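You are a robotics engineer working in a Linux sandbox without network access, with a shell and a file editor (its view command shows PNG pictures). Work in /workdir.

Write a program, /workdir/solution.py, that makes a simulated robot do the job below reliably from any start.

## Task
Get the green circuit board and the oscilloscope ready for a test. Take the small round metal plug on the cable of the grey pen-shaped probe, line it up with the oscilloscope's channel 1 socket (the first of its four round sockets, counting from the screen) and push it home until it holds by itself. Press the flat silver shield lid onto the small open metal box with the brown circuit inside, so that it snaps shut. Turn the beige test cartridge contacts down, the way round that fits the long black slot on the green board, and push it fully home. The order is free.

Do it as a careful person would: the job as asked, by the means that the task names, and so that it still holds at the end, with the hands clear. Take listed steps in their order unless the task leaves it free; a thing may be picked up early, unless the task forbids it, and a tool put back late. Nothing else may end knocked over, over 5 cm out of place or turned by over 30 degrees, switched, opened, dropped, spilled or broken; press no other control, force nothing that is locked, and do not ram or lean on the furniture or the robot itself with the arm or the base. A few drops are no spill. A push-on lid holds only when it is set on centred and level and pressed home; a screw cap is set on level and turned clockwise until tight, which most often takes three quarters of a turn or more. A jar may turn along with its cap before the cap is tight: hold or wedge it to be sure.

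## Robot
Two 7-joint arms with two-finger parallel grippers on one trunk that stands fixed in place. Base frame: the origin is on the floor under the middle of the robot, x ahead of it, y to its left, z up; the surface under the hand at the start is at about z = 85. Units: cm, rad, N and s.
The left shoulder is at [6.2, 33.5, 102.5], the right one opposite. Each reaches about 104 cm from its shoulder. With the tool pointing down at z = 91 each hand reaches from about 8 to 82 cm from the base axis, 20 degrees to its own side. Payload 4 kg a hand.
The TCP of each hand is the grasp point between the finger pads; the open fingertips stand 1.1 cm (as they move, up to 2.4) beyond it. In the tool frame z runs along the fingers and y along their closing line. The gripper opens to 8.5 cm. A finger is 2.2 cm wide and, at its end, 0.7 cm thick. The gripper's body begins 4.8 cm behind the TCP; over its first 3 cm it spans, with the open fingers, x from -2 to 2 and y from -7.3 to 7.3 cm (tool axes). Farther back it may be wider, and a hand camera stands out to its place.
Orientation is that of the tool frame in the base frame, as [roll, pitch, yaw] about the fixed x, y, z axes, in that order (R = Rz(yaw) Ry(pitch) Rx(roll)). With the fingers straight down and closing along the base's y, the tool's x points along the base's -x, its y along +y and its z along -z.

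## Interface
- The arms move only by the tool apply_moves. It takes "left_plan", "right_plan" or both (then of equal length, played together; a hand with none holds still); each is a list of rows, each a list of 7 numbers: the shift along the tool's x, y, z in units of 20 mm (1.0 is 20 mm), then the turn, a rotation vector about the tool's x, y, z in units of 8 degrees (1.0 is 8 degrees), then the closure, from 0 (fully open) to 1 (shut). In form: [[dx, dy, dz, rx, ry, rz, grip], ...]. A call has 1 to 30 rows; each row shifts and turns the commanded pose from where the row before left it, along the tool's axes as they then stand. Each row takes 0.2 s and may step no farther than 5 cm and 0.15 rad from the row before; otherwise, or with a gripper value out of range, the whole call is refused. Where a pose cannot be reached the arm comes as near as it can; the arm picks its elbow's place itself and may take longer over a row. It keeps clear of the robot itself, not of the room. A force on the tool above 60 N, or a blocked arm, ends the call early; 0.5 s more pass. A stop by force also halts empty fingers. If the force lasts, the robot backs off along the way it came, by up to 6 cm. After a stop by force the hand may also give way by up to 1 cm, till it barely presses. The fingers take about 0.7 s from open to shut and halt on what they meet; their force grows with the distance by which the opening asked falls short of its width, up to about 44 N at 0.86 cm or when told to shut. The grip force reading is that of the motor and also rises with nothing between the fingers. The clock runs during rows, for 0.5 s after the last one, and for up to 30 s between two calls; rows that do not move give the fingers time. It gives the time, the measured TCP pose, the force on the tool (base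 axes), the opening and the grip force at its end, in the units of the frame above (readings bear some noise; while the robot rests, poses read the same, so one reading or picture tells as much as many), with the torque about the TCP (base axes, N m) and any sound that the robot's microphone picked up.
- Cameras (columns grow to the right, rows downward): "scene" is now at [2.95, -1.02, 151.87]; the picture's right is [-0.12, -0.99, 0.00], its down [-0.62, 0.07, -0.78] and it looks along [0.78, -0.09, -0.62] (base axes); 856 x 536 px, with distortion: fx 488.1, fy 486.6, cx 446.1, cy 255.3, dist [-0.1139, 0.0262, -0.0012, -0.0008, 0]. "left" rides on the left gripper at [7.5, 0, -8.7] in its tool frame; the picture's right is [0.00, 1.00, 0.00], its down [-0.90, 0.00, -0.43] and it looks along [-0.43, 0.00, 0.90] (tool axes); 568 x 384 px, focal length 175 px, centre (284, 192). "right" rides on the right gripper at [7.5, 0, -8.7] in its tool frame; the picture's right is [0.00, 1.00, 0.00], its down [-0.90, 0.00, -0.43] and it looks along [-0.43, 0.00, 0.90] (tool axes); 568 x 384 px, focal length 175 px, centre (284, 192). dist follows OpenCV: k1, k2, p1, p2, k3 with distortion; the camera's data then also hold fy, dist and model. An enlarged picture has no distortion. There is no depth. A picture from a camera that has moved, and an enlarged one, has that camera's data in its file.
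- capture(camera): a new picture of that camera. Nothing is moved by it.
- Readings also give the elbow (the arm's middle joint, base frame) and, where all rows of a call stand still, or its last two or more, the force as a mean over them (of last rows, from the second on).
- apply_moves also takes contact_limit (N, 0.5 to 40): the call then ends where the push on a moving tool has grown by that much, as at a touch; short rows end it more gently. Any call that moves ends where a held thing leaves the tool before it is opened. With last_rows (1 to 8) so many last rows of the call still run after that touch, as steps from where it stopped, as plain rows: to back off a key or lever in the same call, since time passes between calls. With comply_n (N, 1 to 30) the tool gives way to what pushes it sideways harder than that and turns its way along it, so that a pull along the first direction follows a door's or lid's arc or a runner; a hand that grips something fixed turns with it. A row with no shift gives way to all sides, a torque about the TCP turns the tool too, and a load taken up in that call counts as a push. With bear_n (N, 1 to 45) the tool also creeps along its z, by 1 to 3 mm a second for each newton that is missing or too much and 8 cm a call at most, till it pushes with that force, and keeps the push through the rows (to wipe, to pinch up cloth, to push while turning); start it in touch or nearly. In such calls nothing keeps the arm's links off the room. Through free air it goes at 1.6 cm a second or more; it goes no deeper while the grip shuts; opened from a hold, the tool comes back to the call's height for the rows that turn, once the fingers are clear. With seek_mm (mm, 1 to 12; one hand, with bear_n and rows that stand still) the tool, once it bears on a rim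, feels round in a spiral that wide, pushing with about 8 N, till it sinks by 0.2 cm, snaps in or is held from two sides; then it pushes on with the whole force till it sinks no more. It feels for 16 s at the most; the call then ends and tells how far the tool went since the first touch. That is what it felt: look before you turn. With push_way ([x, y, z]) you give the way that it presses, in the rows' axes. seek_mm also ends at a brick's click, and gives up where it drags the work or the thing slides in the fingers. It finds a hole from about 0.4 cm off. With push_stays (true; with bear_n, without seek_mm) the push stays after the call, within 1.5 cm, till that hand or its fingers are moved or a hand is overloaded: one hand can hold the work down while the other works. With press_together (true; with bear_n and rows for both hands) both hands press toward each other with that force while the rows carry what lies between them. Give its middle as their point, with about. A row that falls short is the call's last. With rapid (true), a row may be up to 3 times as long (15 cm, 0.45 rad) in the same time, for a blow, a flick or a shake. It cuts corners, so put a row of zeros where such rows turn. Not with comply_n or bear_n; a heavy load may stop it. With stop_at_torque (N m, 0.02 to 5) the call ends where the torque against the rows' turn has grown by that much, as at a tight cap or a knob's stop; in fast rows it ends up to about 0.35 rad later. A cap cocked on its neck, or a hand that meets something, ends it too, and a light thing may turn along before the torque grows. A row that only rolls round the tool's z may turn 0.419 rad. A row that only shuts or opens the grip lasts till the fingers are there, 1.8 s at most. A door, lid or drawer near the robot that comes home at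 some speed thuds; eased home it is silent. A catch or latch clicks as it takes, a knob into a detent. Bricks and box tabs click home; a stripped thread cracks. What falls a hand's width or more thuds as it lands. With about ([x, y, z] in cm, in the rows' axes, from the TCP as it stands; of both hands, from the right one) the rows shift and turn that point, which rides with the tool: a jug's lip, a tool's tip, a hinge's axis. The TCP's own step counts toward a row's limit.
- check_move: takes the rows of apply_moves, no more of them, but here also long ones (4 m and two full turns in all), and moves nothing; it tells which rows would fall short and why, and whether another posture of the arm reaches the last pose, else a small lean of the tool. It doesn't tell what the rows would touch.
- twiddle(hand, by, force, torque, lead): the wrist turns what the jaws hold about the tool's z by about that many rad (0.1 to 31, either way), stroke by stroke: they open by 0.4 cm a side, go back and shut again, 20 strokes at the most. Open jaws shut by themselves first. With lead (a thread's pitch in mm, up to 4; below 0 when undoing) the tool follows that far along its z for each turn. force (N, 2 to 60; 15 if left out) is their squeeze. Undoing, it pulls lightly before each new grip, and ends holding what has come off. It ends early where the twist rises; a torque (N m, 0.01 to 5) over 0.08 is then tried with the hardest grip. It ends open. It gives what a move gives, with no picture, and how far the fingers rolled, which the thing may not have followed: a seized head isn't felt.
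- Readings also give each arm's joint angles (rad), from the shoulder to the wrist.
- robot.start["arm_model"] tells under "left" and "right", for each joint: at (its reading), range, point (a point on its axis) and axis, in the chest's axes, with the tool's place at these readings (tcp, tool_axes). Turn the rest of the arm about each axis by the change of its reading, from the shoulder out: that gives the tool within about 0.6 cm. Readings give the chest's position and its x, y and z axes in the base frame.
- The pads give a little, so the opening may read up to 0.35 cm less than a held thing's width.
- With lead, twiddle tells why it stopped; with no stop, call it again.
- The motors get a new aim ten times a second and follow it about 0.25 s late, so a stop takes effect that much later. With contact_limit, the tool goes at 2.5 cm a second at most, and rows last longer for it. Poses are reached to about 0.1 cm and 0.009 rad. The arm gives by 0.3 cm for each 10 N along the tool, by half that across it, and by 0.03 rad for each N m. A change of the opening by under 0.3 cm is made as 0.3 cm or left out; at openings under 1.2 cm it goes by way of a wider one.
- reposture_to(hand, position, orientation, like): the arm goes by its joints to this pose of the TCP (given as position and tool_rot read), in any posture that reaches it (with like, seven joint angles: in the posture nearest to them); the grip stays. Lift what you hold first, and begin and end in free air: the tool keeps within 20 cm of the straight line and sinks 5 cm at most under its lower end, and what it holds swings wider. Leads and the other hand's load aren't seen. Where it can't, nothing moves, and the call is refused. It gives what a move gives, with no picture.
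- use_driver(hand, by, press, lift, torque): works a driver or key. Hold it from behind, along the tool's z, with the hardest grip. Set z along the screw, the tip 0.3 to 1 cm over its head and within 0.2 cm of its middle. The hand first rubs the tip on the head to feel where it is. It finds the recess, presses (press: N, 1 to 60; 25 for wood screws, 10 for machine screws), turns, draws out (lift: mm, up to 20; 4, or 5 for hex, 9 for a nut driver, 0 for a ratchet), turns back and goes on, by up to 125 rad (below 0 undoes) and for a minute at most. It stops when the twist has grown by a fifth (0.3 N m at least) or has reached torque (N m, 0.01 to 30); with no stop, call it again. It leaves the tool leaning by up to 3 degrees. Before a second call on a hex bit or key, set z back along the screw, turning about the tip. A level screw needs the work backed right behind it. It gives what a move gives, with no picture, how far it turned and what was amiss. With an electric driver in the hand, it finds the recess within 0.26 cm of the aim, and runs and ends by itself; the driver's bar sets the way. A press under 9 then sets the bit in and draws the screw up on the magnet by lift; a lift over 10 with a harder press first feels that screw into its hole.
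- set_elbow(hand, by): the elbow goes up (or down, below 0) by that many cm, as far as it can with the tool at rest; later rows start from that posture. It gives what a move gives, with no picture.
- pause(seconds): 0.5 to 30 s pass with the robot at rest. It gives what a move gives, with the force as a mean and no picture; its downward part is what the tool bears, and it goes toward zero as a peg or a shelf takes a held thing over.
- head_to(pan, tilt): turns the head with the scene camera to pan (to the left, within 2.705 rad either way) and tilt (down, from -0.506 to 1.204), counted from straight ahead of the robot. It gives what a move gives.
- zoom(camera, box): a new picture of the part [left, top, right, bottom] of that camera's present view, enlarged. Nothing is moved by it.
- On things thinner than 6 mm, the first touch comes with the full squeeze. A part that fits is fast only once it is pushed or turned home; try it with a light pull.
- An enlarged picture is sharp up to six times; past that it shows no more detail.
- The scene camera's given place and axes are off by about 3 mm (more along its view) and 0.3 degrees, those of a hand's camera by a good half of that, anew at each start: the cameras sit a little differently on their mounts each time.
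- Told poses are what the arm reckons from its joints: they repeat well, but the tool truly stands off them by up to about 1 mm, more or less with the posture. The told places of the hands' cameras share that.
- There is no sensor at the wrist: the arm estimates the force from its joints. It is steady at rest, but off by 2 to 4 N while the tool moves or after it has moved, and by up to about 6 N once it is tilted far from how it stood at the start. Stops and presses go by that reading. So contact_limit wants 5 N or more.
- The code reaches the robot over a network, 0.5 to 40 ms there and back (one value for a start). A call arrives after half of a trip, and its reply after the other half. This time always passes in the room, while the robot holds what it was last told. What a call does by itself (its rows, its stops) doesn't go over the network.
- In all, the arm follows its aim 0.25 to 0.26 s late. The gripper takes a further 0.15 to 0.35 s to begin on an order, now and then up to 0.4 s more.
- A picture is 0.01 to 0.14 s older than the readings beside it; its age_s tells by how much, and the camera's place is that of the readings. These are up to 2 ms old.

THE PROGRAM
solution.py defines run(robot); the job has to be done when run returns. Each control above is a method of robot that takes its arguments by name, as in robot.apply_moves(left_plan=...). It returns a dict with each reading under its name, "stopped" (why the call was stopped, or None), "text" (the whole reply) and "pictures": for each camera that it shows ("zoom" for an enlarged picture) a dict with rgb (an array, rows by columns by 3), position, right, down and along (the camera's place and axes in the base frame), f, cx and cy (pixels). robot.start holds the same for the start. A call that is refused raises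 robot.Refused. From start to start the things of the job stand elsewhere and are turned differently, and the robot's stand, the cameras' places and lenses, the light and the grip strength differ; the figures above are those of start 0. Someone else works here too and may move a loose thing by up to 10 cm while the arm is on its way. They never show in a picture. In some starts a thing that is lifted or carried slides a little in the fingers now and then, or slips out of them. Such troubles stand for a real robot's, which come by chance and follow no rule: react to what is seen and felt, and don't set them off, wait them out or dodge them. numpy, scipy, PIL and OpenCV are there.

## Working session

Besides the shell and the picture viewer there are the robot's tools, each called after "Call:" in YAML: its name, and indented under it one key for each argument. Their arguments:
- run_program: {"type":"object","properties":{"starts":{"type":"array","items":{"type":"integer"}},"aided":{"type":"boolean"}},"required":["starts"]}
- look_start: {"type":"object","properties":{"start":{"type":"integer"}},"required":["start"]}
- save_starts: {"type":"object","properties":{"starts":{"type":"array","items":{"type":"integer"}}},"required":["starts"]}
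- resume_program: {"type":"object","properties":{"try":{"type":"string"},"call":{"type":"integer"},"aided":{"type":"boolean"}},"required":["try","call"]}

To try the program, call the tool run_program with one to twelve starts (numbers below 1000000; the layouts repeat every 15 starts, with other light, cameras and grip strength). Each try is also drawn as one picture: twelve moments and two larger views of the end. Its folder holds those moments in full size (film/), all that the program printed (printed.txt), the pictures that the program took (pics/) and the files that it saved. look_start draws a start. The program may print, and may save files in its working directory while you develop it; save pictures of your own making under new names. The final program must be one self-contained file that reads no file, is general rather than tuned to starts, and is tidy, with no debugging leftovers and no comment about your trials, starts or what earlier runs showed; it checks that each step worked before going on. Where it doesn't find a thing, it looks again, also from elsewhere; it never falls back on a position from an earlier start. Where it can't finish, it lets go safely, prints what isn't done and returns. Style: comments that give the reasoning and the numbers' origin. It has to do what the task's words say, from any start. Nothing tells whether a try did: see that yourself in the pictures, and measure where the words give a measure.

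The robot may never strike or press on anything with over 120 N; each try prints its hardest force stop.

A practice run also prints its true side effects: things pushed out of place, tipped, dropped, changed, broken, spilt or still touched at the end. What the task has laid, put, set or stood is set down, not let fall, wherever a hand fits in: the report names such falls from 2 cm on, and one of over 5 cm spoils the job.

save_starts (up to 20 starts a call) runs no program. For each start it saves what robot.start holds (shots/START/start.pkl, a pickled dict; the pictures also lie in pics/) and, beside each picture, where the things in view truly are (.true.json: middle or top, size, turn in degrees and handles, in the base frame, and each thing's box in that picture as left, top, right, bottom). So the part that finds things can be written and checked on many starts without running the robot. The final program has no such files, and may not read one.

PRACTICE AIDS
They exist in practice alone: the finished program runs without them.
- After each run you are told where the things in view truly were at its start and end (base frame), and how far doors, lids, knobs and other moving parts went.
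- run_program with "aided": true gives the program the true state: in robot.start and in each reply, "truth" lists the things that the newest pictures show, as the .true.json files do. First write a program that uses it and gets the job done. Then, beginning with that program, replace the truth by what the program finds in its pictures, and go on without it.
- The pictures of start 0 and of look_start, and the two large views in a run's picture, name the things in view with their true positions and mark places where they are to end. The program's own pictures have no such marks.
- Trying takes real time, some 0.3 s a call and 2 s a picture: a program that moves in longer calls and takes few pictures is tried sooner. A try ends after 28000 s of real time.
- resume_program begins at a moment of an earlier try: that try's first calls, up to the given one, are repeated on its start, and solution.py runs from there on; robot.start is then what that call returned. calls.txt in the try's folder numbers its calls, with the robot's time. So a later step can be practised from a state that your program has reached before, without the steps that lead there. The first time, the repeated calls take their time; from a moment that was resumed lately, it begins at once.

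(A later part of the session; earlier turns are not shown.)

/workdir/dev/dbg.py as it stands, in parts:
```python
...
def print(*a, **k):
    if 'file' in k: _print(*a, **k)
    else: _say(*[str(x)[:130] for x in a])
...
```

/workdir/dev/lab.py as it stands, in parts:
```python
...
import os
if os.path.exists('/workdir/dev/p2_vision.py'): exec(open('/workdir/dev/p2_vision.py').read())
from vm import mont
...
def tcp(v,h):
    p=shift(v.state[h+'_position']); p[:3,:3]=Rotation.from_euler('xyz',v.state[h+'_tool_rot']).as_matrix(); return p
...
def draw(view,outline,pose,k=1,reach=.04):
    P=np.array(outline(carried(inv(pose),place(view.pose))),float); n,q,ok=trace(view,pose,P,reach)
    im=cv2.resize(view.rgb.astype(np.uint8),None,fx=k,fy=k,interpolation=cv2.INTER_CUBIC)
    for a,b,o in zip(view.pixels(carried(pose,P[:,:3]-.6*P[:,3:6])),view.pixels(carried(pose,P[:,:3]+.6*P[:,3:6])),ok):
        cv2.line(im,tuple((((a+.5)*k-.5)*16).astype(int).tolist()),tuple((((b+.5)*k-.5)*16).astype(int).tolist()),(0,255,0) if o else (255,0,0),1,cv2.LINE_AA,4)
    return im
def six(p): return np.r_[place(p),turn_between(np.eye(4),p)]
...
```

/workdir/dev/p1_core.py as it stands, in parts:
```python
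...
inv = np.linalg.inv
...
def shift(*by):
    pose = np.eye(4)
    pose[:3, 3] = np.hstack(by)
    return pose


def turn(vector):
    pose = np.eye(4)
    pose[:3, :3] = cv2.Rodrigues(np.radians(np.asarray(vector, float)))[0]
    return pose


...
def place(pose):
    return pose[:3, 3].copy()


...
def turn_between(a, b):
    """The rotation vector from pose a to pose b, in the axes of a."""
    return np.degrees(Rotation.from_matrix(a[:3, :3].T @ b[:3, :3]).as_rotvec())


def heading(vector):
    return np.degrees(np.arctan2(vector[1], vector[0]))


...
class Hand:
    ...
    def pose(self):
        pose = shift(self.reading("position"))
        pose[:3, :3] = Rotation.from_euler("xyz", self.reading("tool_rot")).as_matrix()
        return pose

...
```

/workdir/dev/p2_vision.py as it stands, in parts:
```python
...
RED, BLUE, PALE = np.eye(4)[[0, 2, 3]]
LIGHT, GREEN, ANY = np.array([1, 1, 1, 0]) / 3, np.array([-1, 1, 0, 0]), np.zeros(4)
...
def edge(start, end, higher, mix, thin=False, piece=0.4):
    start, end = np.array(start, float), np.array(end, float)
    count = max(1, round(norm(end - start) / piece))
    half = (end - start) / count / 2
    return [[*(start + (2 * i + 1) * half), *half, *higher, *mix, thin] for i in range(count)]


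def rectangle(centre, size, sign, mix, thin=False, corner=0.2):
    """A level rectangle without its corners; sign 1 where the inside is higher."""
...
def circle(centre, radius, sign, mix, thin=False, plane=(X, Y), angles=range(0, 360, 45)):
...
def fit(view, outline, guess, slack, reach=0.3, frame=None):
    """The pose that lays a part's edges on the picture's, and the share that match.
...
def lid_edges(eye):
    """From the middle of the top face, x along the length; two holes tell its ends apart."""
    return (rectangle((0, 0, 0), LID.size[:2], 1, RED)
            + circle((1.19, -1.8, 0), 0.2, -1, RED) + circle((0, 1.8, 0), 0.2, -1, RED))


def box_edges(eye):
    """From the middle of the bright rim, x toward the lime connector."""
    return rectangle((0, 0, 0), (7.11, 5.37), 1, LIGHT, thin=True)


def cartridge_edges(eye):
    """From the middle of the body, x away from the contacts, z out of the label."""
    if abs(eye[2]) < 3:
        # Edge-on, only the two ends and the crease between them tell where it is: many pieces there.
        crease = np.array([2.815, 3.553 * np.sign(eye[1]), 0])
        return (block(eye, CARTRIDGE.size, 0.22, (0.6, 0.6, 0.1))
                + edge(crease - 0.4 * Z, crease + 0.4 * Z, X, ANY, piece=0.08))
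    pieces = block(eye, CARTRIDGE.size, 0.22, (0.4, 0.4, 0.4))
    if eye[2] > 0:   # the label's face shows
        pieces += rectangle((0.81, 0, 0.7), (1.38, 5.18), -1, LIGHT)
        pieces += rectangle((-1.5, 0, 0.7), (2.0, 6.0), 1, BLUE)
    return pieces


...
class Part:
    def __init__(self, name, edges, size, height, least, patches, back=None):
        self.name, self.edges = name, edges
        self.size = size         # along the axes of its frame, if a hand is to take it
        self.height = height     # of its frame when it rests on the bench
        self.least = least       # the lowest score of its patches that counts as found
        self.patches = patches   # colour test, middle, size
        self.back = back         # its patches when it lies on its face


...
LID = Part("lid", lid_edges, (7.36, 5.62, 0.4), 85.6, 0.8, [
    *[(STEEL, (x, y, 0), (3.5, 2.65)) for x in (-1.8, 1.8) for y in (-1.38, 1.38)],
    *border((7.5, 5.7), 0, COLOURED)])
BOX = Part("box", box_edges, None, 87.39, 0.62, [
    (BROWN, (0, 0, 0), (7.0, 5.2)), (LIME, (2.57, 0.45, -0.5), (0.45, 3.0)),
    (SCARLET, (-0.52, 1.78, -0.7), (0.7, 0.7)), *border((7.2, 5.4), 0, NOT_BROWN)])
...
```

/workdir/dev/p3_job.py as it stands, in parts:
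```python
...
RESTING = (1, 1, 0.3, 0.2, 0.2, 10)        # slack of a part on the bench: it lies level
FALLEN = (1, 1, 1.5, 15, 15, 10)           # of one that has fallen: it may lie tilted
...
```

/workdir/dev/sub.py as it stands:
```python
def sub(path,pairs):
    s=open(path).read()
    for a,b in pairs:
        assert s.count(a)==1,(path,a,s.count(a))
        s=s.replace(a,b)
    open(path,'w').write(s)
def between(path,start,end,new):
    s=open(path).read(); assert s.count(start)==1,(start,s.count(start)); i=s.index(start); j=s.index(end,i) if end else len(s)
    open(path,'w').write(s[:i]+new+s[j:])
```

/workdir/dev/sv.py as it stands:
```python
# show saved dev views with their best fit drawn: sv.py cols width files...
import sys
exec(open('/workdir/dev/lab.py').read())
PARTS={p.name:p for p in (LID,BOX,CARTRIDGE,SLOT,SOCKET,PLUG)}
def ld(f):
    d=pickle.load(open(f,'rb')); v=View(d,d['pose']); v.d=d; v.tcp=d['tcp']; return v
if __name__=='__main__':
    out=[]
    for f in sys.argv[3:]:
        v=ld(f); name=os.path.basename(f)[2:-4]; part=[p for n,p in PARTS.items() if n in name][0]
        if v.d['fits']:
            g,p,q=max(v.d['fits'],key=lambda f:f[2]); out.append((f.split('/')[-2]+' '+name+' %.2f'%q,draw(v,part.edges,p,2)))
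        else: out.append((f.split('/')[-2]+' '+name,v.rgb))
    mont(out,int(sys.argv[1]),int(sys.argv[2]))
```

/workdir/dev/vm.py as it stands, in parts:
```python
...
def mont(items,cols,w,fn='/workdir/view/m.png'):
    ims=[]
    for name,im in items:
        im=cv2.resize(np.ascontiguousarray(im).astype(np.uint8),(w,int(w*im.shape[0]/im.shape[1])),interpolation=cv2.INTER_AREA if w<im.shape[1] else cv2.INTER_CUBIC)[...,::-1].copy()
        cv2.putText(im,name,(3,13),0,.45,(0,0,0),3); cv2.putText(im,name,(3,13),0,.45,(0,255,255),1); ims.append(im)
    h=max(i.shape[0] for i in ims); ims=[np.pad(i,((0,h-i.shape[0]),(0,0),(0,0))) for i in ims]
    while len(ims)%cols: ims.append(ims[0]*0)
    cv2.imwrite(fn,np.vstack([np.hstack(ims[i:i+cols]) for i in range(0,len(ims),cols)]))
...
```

```bash
cd /workdir; python3 - <<'E'
exec(open('dev/sub.py').read())
sub('dev/p2_vision.py',[("""    return (rectangle((0, 0, 0), LID.size[:2], 1, RED)
            + circle((1.19, -1.8, 0), 0.2, -1, RED) + circle((0, 1.8, 0), 0.2, -1, RED))""","""    return (rectangle((0, 0, 0), LID.size[:2], 1, PALE)
            + circle((1.19, -1.8, 0), 0.2, -1, PALE) + circle((0, 1.8, 0), 0.2, -1, PALE))""")])
E
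cat > dev/n3.py <<'E'
exec(open('/workdir/dev/sv.py').read().split("if __name__")[0])
HELD = (0.5, 0.02, 0.5, 0.06, 0.5, 0.06)
out=[]
for f in sorted(glob.glob(f'/workdir/runs/02[26]_start*/v_[01]*_held_lid_left.pkl')):
    v=ld(f); g,p,q=max(v.d['fits'],key=lambda f:f[2]); pp,qq=fit(v,lid_edges,g,HELD,frame=v.tcp); d=six(inv(p)@pp)
    if abs(d[:3]).max()>.03 or abs(d[3:]).max()>.4:
        print(f,d,q,qq,six(inv(v.tcp)@p)[:3]); out+=[(f[14:]+' old',draw(v,lid_edges,p,2)),('new',draw(v,lid_edges,pp,2))]
mont(out[:8],4,480)
E
python3 dev/n3.py
```

```text
/workdir/runs/022_start34/v_09_held_lid_left.pkl [ 0.012 -0.032  0.049 -0.359 -0.052 -0.033] 0.7894736842105263 0.9078947368421053 [-0.062 -0.006  1.33 ]
/workdir/runs/022_start48/v_09_held_lid_left.pkl [ 0.004 -0.109 -0.012  2.581 -0.037 -0.025] 0.8552631578947368 0.75 [-0.074 -0.002  1.325]
/workdir/runs/022_start50/v_09_held_lid_left.pkl [ 0.011 -0.027  0.041 -0.284 -0.03   0.028] 1.0 0.9473684210526315 [-0.039  0.016  1.275]
/workdir/runs/022_start54/v_09_held_lid_left.pkl [ 0.029  0.126 -0.024 -2.207 -0.034 -0.016] 0.7236842105263158 0.8947368421052632 [0.126 0.027 1.205]
/workdir/runs/022_start59/v_09_held_lid_left.pkl [-0.013 -0.021  0.035 -0.316 -0.03  -0.114] 0.9736842105263158 0.9736842105263158 [-0.088 -0.014  1.264]
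/workdir/runs/026_start78/v_09_held_lid_left.pkl [-0.004 -0.105 -0.023  2.626 -0.092 -0.102] 0.8947368421052632 0.7631578947368421 [-0.028  0.006  1.288]
/workdir/runs/026_start79/v_15_held_lid_left.pkl [ 0.014 -0.029  0.039 -0.376 -0.216 -0.095] 0.7763157894736842 0.8552631578947368 [-0.009  0.     1.082]
/workdir/runs/026_start79/v_18_held_lid_left.pkl [-0.017 -0.032  0.047 -0.404  0.049 -0.019] 0.6973684210526315 0.75 [-0.037 -0.021  0.829]
/workdir/runs/026_start88/v_09_held_lid_left.pkl [ 0.002 -0.047  0.072 -0.601 -0.118 -0.097] 0.8289473684210527 0.8421052631578947 [-0.1    0.     1.302]
```

View /workdir/view/m.png

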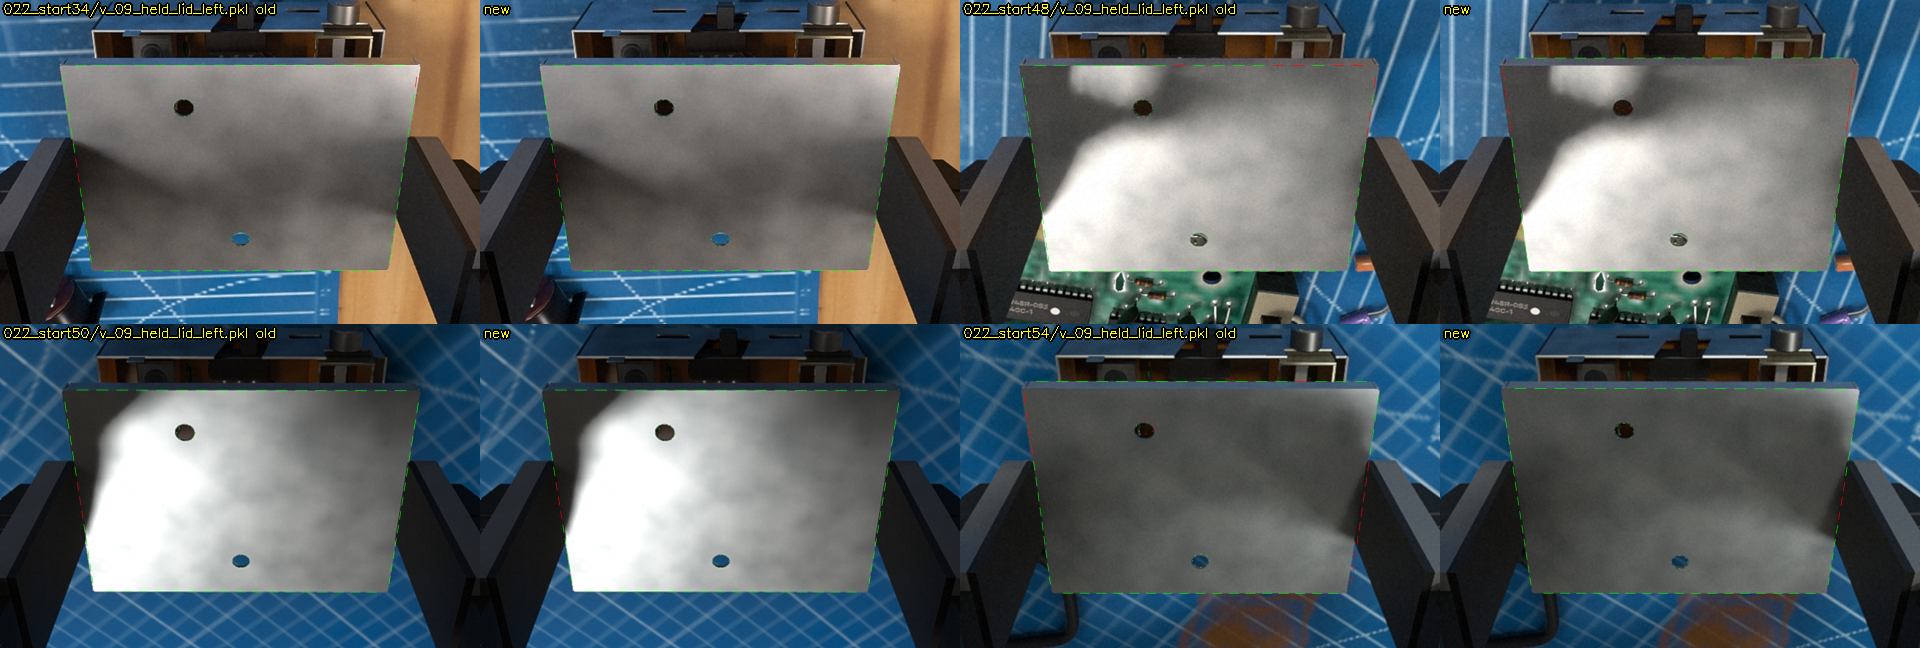

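```bash
cd /workdir; cat > dev/n4.py <<'E'
exec(open('/workdir/dev/sv.py').read().split("if __name__")[0])
HELD = (0.5, 0.02, 0.5, 0.06, 0.5, 0.06); RESTING = (1, 1, 0.3, 0.2, 0.2, 10)
def dropped(eye):
    ed=[p for p in rectangle((0, 0, 0), LID.size[:2], 1, PALE) if (p[:3] - eye) @ p[6:9] < 0.15 * eye[2]]
    return ed + circle((1.19, -1.8, 0), 0.2, -1, PALE) + circle((0, 1.8, 0), 0.2, -1, PALE)
for name,o in (('all',lid_edges),('dropped',dropped)):
    R=[]
    for run in sorted(glob.glob(f'/workdir/runs/02[26]_start*')):
        fs=sorted(glob.glob(run+'/v_[01]*_held_lid_left.pkl'))
        if len(fs)!=2: continue
        ps=[]
        for f in fs:
            v=ld(f); g=v.tcp@v.d['old'] if not ps else v.tcp@old0
            if not ps: old0=v.d['old']
            pp,qq=fit(v,o,g,HELD,frame=v.tcp); ps.append((inv(v.tcp)@pp,qq))
        R.append(np.r_[place(ps[1][0])-place(ps[0][0]),turn_between(np.eye(4),ps[1][0]@inv(ps[0][0]))[1],place(ps[0][0])-place(old0),turn_between(np.eye(4),ps[0][0]@inv(old0))[1],ps[0][1],ps[1][1]])
    R=np.array(R); print(name,len(R)); print(' mean',R.mean(0)); print(' sd  ',R.std(0)); print(' max ',abs(R).max(0)); print(' min',R[:,-2:].min(0))
    r=[]
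    for f in sorted(glob.glob(f'/workdir/runs/02[26]_start*/v_0[45]_at_lid.pkl')):
        v=ld(f); g,p,q=max(v.d['fits'],key=lambda f:f[2]); pp,qq=fit(v,o,g,RESTING); r.append(np.r_[six(inv(p)@pp),qq,fit(v,o,g@turn(180*Z),RESTING)[1]])
    r=np.array(r); print(' at',r.mean(0),abs(r).max(0),r[:,6].min())
E
python3 dev/n4.py
```

```text
all 21
 mean [-0.001 -0.     0.011 -0.126  0.003  0.001 -0.011 -0.183  0.947  0.888]
 sd   [0.015 0.004 0.022 0.692 0.025 0.004 0.029 0.17  0.041 0.053]
 max  [0.057 0.013 0.095 3.172 0.068 0.008 0.081 0.629 1.    0.974]
 min [0.868 0.75 ]
 at [-0.    -0.004  0.011  0.024 -0.011 -0.002  1.     0.791] [0.001 0.009 0.024 0.065 0.063 0.015 1.    0.816] 1.0
dropped 21
 mean [-0.003 -0.001  0.008 -0.029  0.007  0.001 -0.013 -0.23   0.924  0.865]
 sd   [0.01  0.004 0.013 0.191 0.026 0.004 0.029 0.171 0.06  0.061]
 max  [0.028 0.013 0.04  0.521 0.074 0.011 0.082 0.644 1.    0.983]
 min [0.814 0.78 ]
 at [-0.    -0.005  0.011  0.048 -0.013  0.004  1.     0.754] [0.001 0.01  0.024 0.099 0.066 0.029 1.    0.803] 1.0
```

```bash
cd /workdir; python3 - <<'E'
exec(open('dev/sub.py').read())
between('dev/p2_vision.py','def lid_edges(eye):','def box_edges','''def lid_edges(eye):
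    """From the middle of the top face, x along the length; two holes tell its ends apart.

    Where the skirt shows, its two edges are easily mixed up, so that side is left out.
    """
    sides = [piece for piece in rectangle((0, 0, 0), LID.size[:2], 1, PALE)
             if (piece[:3] - eye) @ piece[6:9] < 0.15 * abs(eye[2])]
    return sides + circle((1.19, -1.8, 0), 0.2, -1, PALE) + circle((0, 1.8, 0), 0.2, -1, PALE)


''')
E
cat > dev/n5.py <<'E'
exec(open('/workdir/dev/sv.py').read().split("if __name__")[0])
RESTING = (1, 1, 0.3, 0.2, 0.2, 10); FALLEN = (1, 1, 1.5, 15, 15, 10)
def tilt(pose): return np.degrees(np.arccos(min(abs(pose[2, 2]), 1)))
L='024_start61/10 024_start61/12 024_start62/10 027_start61/10 027_start62/10 027_start63/15 027_start63/17 027_start63/20 027_start63/22 027_start68/15 027_start68/19 027_start68/21 027_start68/30 027_start68/35 027_start68/37 027_start68/43 027_start68/45 027_start68/68 027_start69/10 027_start72/10'.split()
out=[]
for l in L:
    r,n=l.split('/'); v=ld(f'/workdir/runs/{r}/v_{n}_at_lid.pkl'); g=v.d['fits'][0][0]; t=time.process_time()
    gs=[g@turn(e*Z)@turn(a*ax) for e in (0,180) for a,ax in [(0,X)]+[(a,ax) for a in (-40,-20,20,40) for ax in (X,Y)]]
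    fs=[fit(v,lid_edges,x,FALLEN,.7)[0] for x in gs]
    fs=[fit(v,lid_edges,x,RESTING) for x in fs]
    p,q=max(fs,key=lambda f:f[1]-.002*tilt(f[0]))
    print(l,place(p),'%.0f %.0f'%(heading(p[:,0]),tilt(p)),np.array([f[1] for f in fs]).round(2),'%.1f s'%(time.process_time()-t))
    out.append((l+' %.2f'%q,draw(v,lid_edges,p,2)))
mont(out,5,390)
E
python3 dev/n5.py
```

```text
024_start61/10 [56.028 30.178 86.98 ] -115 31 [0.54 0.25 0.38 0.54 0.54 0.44 0.54 0.47 0.3  0.58 0.98 0.25 0.58 0.58 0.58 0.54 0.24 0.53] 3.3 s
024_start61/12 [56.104 30.212 86.992] -115 31 [0.56 0.27 0.37 0.56 0.59 0.56 0.61 0.46 0.3  0.63 0.47 0.25 0.98 0.56 0.56 0.56 0.22 0.4 ] 3.7 s
024_start62/10 [68.205 30.046 87.095] 5 24 [0.99 0.99 0.99 0.99 0.99 0.99 0.99 0.99 0.99 0.76 0.57 0.76 0.76 0.76 0.76 0.57 0.29 0.32] 2.8 s
027_start61/10 [55.683 35.174 87.117] -131 24 [0.56 0.37 0.6  0.39 0.32 0.61 0.61 0.54 0.63 0.96 0.96 0.96 0.96 0.96 0.38 0.96 0.27 0.59] 2.8 s
027_start62/10 [63.73  33.983 86.839] -2 26 [0.44 0.93 0.49 0.93 0.51 0.51 0.29 0.51 0.25 0.33 0.73 0.16 0.73 0.37 0.73 0.51 0.73 0.13] 3.5 s
027_start63/15 [44.675  8.721 86.526] -79 26 [0.56 0.44 0.39 0.73 0.44 0.56 0.54 0.29 0.25 0.47 0.27 0.29 0.98 0.46 0.46 0.54 0.98 0.41] 3.7 s
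027_start63/17 [44.672  8.687 86.518] -79 26 [0.58 0.44 0.39 0.73 0.51 0.56 0.46 0.24 0.3  0.98 0.28 0.37 0.58 0.58 0.58 0.59 0.98 0.39] 2.9 s
027_start63/20 [44.666  8.685 86.512] -79 26 [0.61 0.46 0.41 0.59 0.61 0.59 0.61 0.73 0.33 1.   0.42 0.37 1.   0.59 1.   0.59 1.   0.37] 2.9 s
027_start63/22 [44.694  8.728 86.527] -79 26 [0.98 0.59 0.54 0.37 0.98 0.98 0.98 0.98 0.22 0.71 0.42 0.61 0.71 0.71 0.25 0.54 0.71 0.54] 2.7 s
027_start68/15 [45.442 19.047 86.977] 144 24 [1.   1.   1.   1.   1.   0.33 0.17 0.33 0.24 0.73 0.29 0.15 0.35 0.14 0.73 0.56 0.42 0.25] 2.9 s
027_start68/19 [42.9   24.729 86.511] 77 26 [0.98 0.98 0.32 0.98 0.56 0.54 0.59 0.41 0.14 0.73 0.73 0.17 0.53 0.73 0.73 0.53 0.34 0.2 ] 3.3 s
027_start68/21 [42.911 24.718 86.522] 77 26 [0.98 0.98 0.34 0.98 0.54 0.98 0.54 0.29 0.17 0.73 0.73 0.27 0.19 0.33 0.73 0.53 0.39 0.25] 3.1 s
027_start68/30 [44.314 24.282 86.89 ] 71 35 [0.93 0.93 0.22 0.93 0.39 0.93 0.51 0.48 0.53 0.51 0.39 0.32 0.51 0.49 0.54 0.51 0.54 0.54] 3.2 s
027_start68/35 [44.321 24.294 86.846] 71 35 [0.53 0.37 0.32 0.22 0.51 0.54 0.51 0.73 0.49 0.53 0.93 0.13 0.93 0.54 0.93 0.53 0.39 0.37] 3.2 s
027_start68/37 [44.338 24.268 86.896] 71 35 [0.92 0.92 0.36 0.92 0.92 0.92 0.54 0.36 0.54 0.49 0.41 0.41 0.49 0.49 0.56 0.49 0.56 0.39] 3.2 s
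027_start68/43 [44.349 24.338 86.868] 71 35 [0.95 0.95 0.95 0.95 0.95 0.43 0.95 0.46 0.95 0.67 0.42 0.33 0.73 0.52 0.73 0.67 0.73 0.28] 2.5 s
027_start68/45 [44.398 24.3   86.861] 71 35 [0.63 0.95 0.11 0.95 0.95 0.51 0.95 0.36 0.95 0.51 0.25 0.13 0.53 0.4  0.73 0.73 0.73 0.3 ] 3.0 s
027_start68/68 [44.375 24.282 86.871] 71 35 [0.47 0.93 0.24 0.93 0.49 0.42 0.93 0.32 0.57 0.67 0.51 0.35 0.41 0.38 0.73 0.49 0.73 0.2 ] 2.9 s
027_start69/10 [61.606 41.224 86.646] 44 23 [0.36 0.92 0.28 0.92 0.41 0.32 0.44 0.36 0.34 0.41 0.32 0.24 0.39 0.44 0.73 0.33 0.73 0.61] 3.4 s
027_start72/10 [52.334 31.635 87.073] 129 25 [0.59 0.98 0.11 0.98 0.54 0.98 0.56 0.52 0.22 0.71 0.42 0.24 0.53 0.27 0.71 0.54 0.42 0.24] 3.7 s
```

View /workdir/view/m.png

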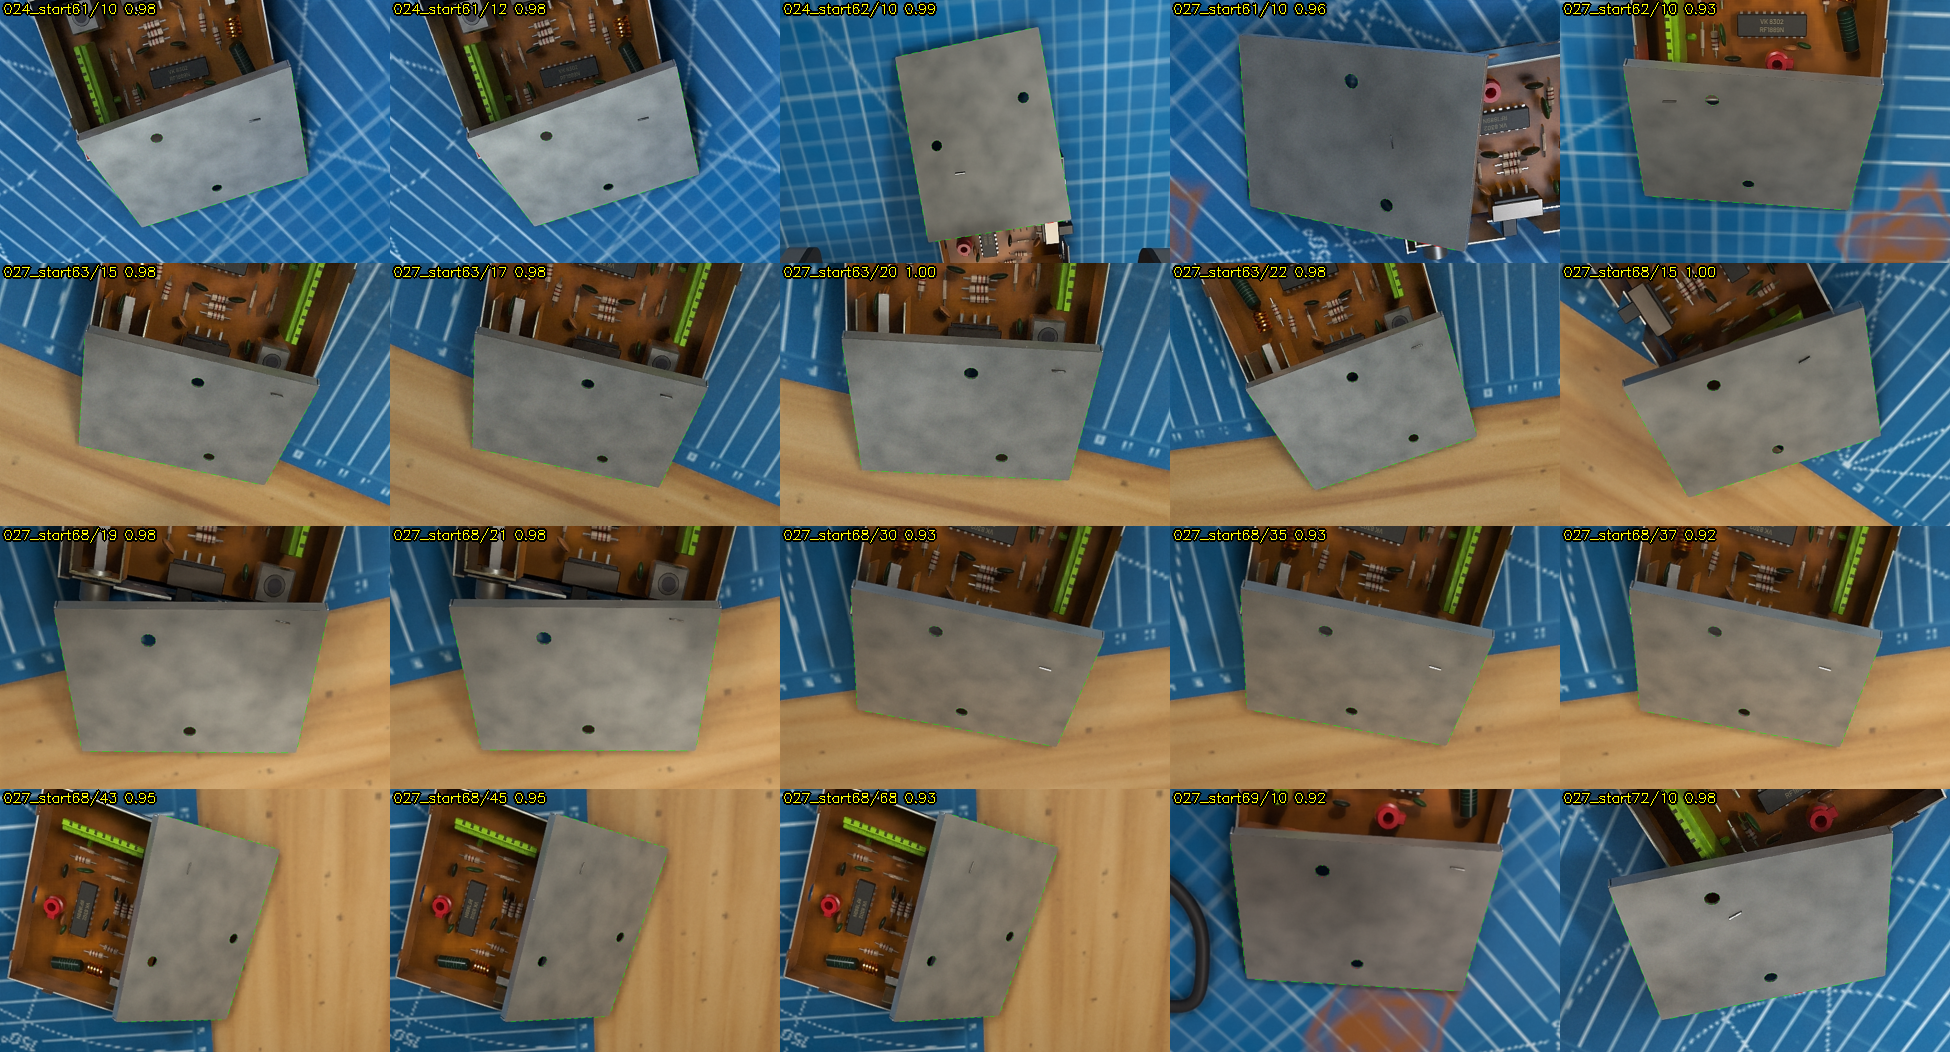

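```bash
cd /workdir; python3 - <<'E'
exec(open('dev/sub.py').read())
between('dev/p2_vision.py','def box_edges(eye):','def cartridge_edges','''def box_edges(eye):
    """From the middle of the bright rim, x toward the lime connector."""
    return rectangle((0, 0, 0), BOX.size[:2], 1, LIGHT, thin=True)


def rim_edges(eye):
    """What shows of the box past the lid held over it: the near side, and 5 mm of those next to it."""
    out = max((X, -X, Y, -Y), key=lambda way: way @ eye)
    pieces = [piece for piece in box_edges(eye) if piece[6:9] @ out < -0.5]
    for side in (np.cross(Z, out), np.cross(out, Z)):
        corner = (out + side) * BOX.size / 2
        pieces += edge(corner - 0.1 * out, corner - 0.5 * out, side, LIGHT, thin=True, piece=0.08)
    return pieces


''')
sub('dev/p2_vision.py',[('BOX = Part("box", box_edges, None, 87.39','BOX = Part("box", box_edges, (7.11, 5.37, 2.2), 87.39'),
("# along the axes of its frame, if a hand is to take it","# along the axes of its frame")])
E
cat > dev/n6.py <<'E'
exec(open('/workdir/dev/sv.py').read().split("if __name__")[0])
out=[]; rng=np.random.default_rng(0); far=[]
for run in sorted(glob.glob(f'/workdir/runs/02[26]_start*')):
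    fb=sorted(glob.glob(run+'/v_*_at_box.pkl'))
    if not fb: continue
    fb=fb[0]; box=ld(fb).d['result']; fs=[f for f in sorted(glob.glob(run+'/v_*_held_lid_left.pkl')) if f>fb]
    if box is None or not fs: continue
    v=ld(fs[0]); r=[]
    for k in range(4):
        g=box@shift(np.r_[rng.uniform(-.2,.2,2),0]*(k>0))@turn(rng.uniform(-2,2)*Z*(k>0))
        p,q=fit(v,rim_edges,g,(1,1,.02,.2,.2,10)); r.append(np.r_[six(inv(box)@p)[[0,1,2,5]],q])
        if k==0: out.append((run[-11:]+' %.2f'%q,draw(v,rim_edges,p,2)[:200]))
    far+=[fit(v,rim_edges,box@shift(a,b,0),(1,1,.02,.2,.2,10))[1] for a,b in ((1,0),(-1,0),(0,.7),(0,-.7),(2,0))]
    r=np.array(r); print(run[-11:],r[0],'spread',np.ptp(r,axis=0))
print(np.array(far).reshape(-1,5).max(0))
mont(out,4,480)
E
python3 dev/n6.py
```

```text
022_start34 [-0.025  0.021 -0.006  0.013  0.852] spread [0. 0. 0. 0. 0.]
022_start47 [-0.017  0.009  0.014 -0.033  0.926] spread [0. 0. 0. 0. 0.]
022_start48 [-0.035  0.041 -0.003 -0.168  0.926] spread [0.291 0.003 0.003 0.071 0.222]
022_start49 [ 0.026  0.033  0.001 -0.081  0.889] spread [0. 0. 0. 0. 0.]
022_start50 [-0.004  0.007  0.04  -0.246  0.889] spread [0. 0. 0. 0. 0.]
022_start51 [-0.036  0.077  0.003 -0.283  0.852] spread [0. 0. 0. 0. 0.]
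022_start52 [-0.022  0.017  0.013 -0.356  0.852] spread [0.29  0.004 0.013 0.037 0.111]
022_start54 [-0.014  0.019 -0.021 -0.102  0.926] spread [0.31  0.025 0.055 0.001 0.074]
022_start57 [ 0.053 -0.013  0.02  -0.195  0.889] spread [0. 0. 0. 0. 0.]
022_start58 [0.031 0.032 0.015 0.001 0.926] spread [0.378 0.006 0.014 0.006 0.185]
022_start59 [-0.001 -0.026  0.018 -0.117  0.963] spread [0. 0. 0. 0. 0.]
026_start75 [ 0.01   0.033  0.02  -0.005  0.926] spread [0. 0. 0. 0. 0.]
026_start76 [-0.036  0.002  0.009 -0.084  0.889] spread [0. 0. 0. 0. 0.]
026_start77 [ 0.012  0.009  0.019 -0.127  0.963] spread [0. 0. 0. 0. 0.]
026_start78 [ 0.028 -0.001  0.002 -0.166  0.889] spread [0. 0. 0. 0. 0.]
026_start79 [-0.011  0.051  0.017 -0.105  0.889] spread [0. 0. 0. 0. 0.]
026_start80 [ 0.009  0.027  0.04  -0.021  0.852] spread [0. 0. 0. 0. 0.]
026_start81 [ 0.036  0.012 -0.01  -0.061  0.852] spread [0. 0. 0. 0. 0.]
026_start82 [ 0.033 -0.042  0.006 -0.123  0.852] spread [0. 0. 0. 0. 0.]
026_start83 [-0.023  0.034  0.005  0.055  1.   ] spread [0. 0. 0. 0. 0.]
026_start84 [ 0.021 -0.006 -0.019 -0.083  0.926] spread [0. 0. 0. 0. 0.]
026_start88 [ 0.024  0.03  -0.005 -0.079  0.926] spread [0. 0. 0. 0. 0.]
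[0.926 0.741 0.667 0.63  1.   ]
```

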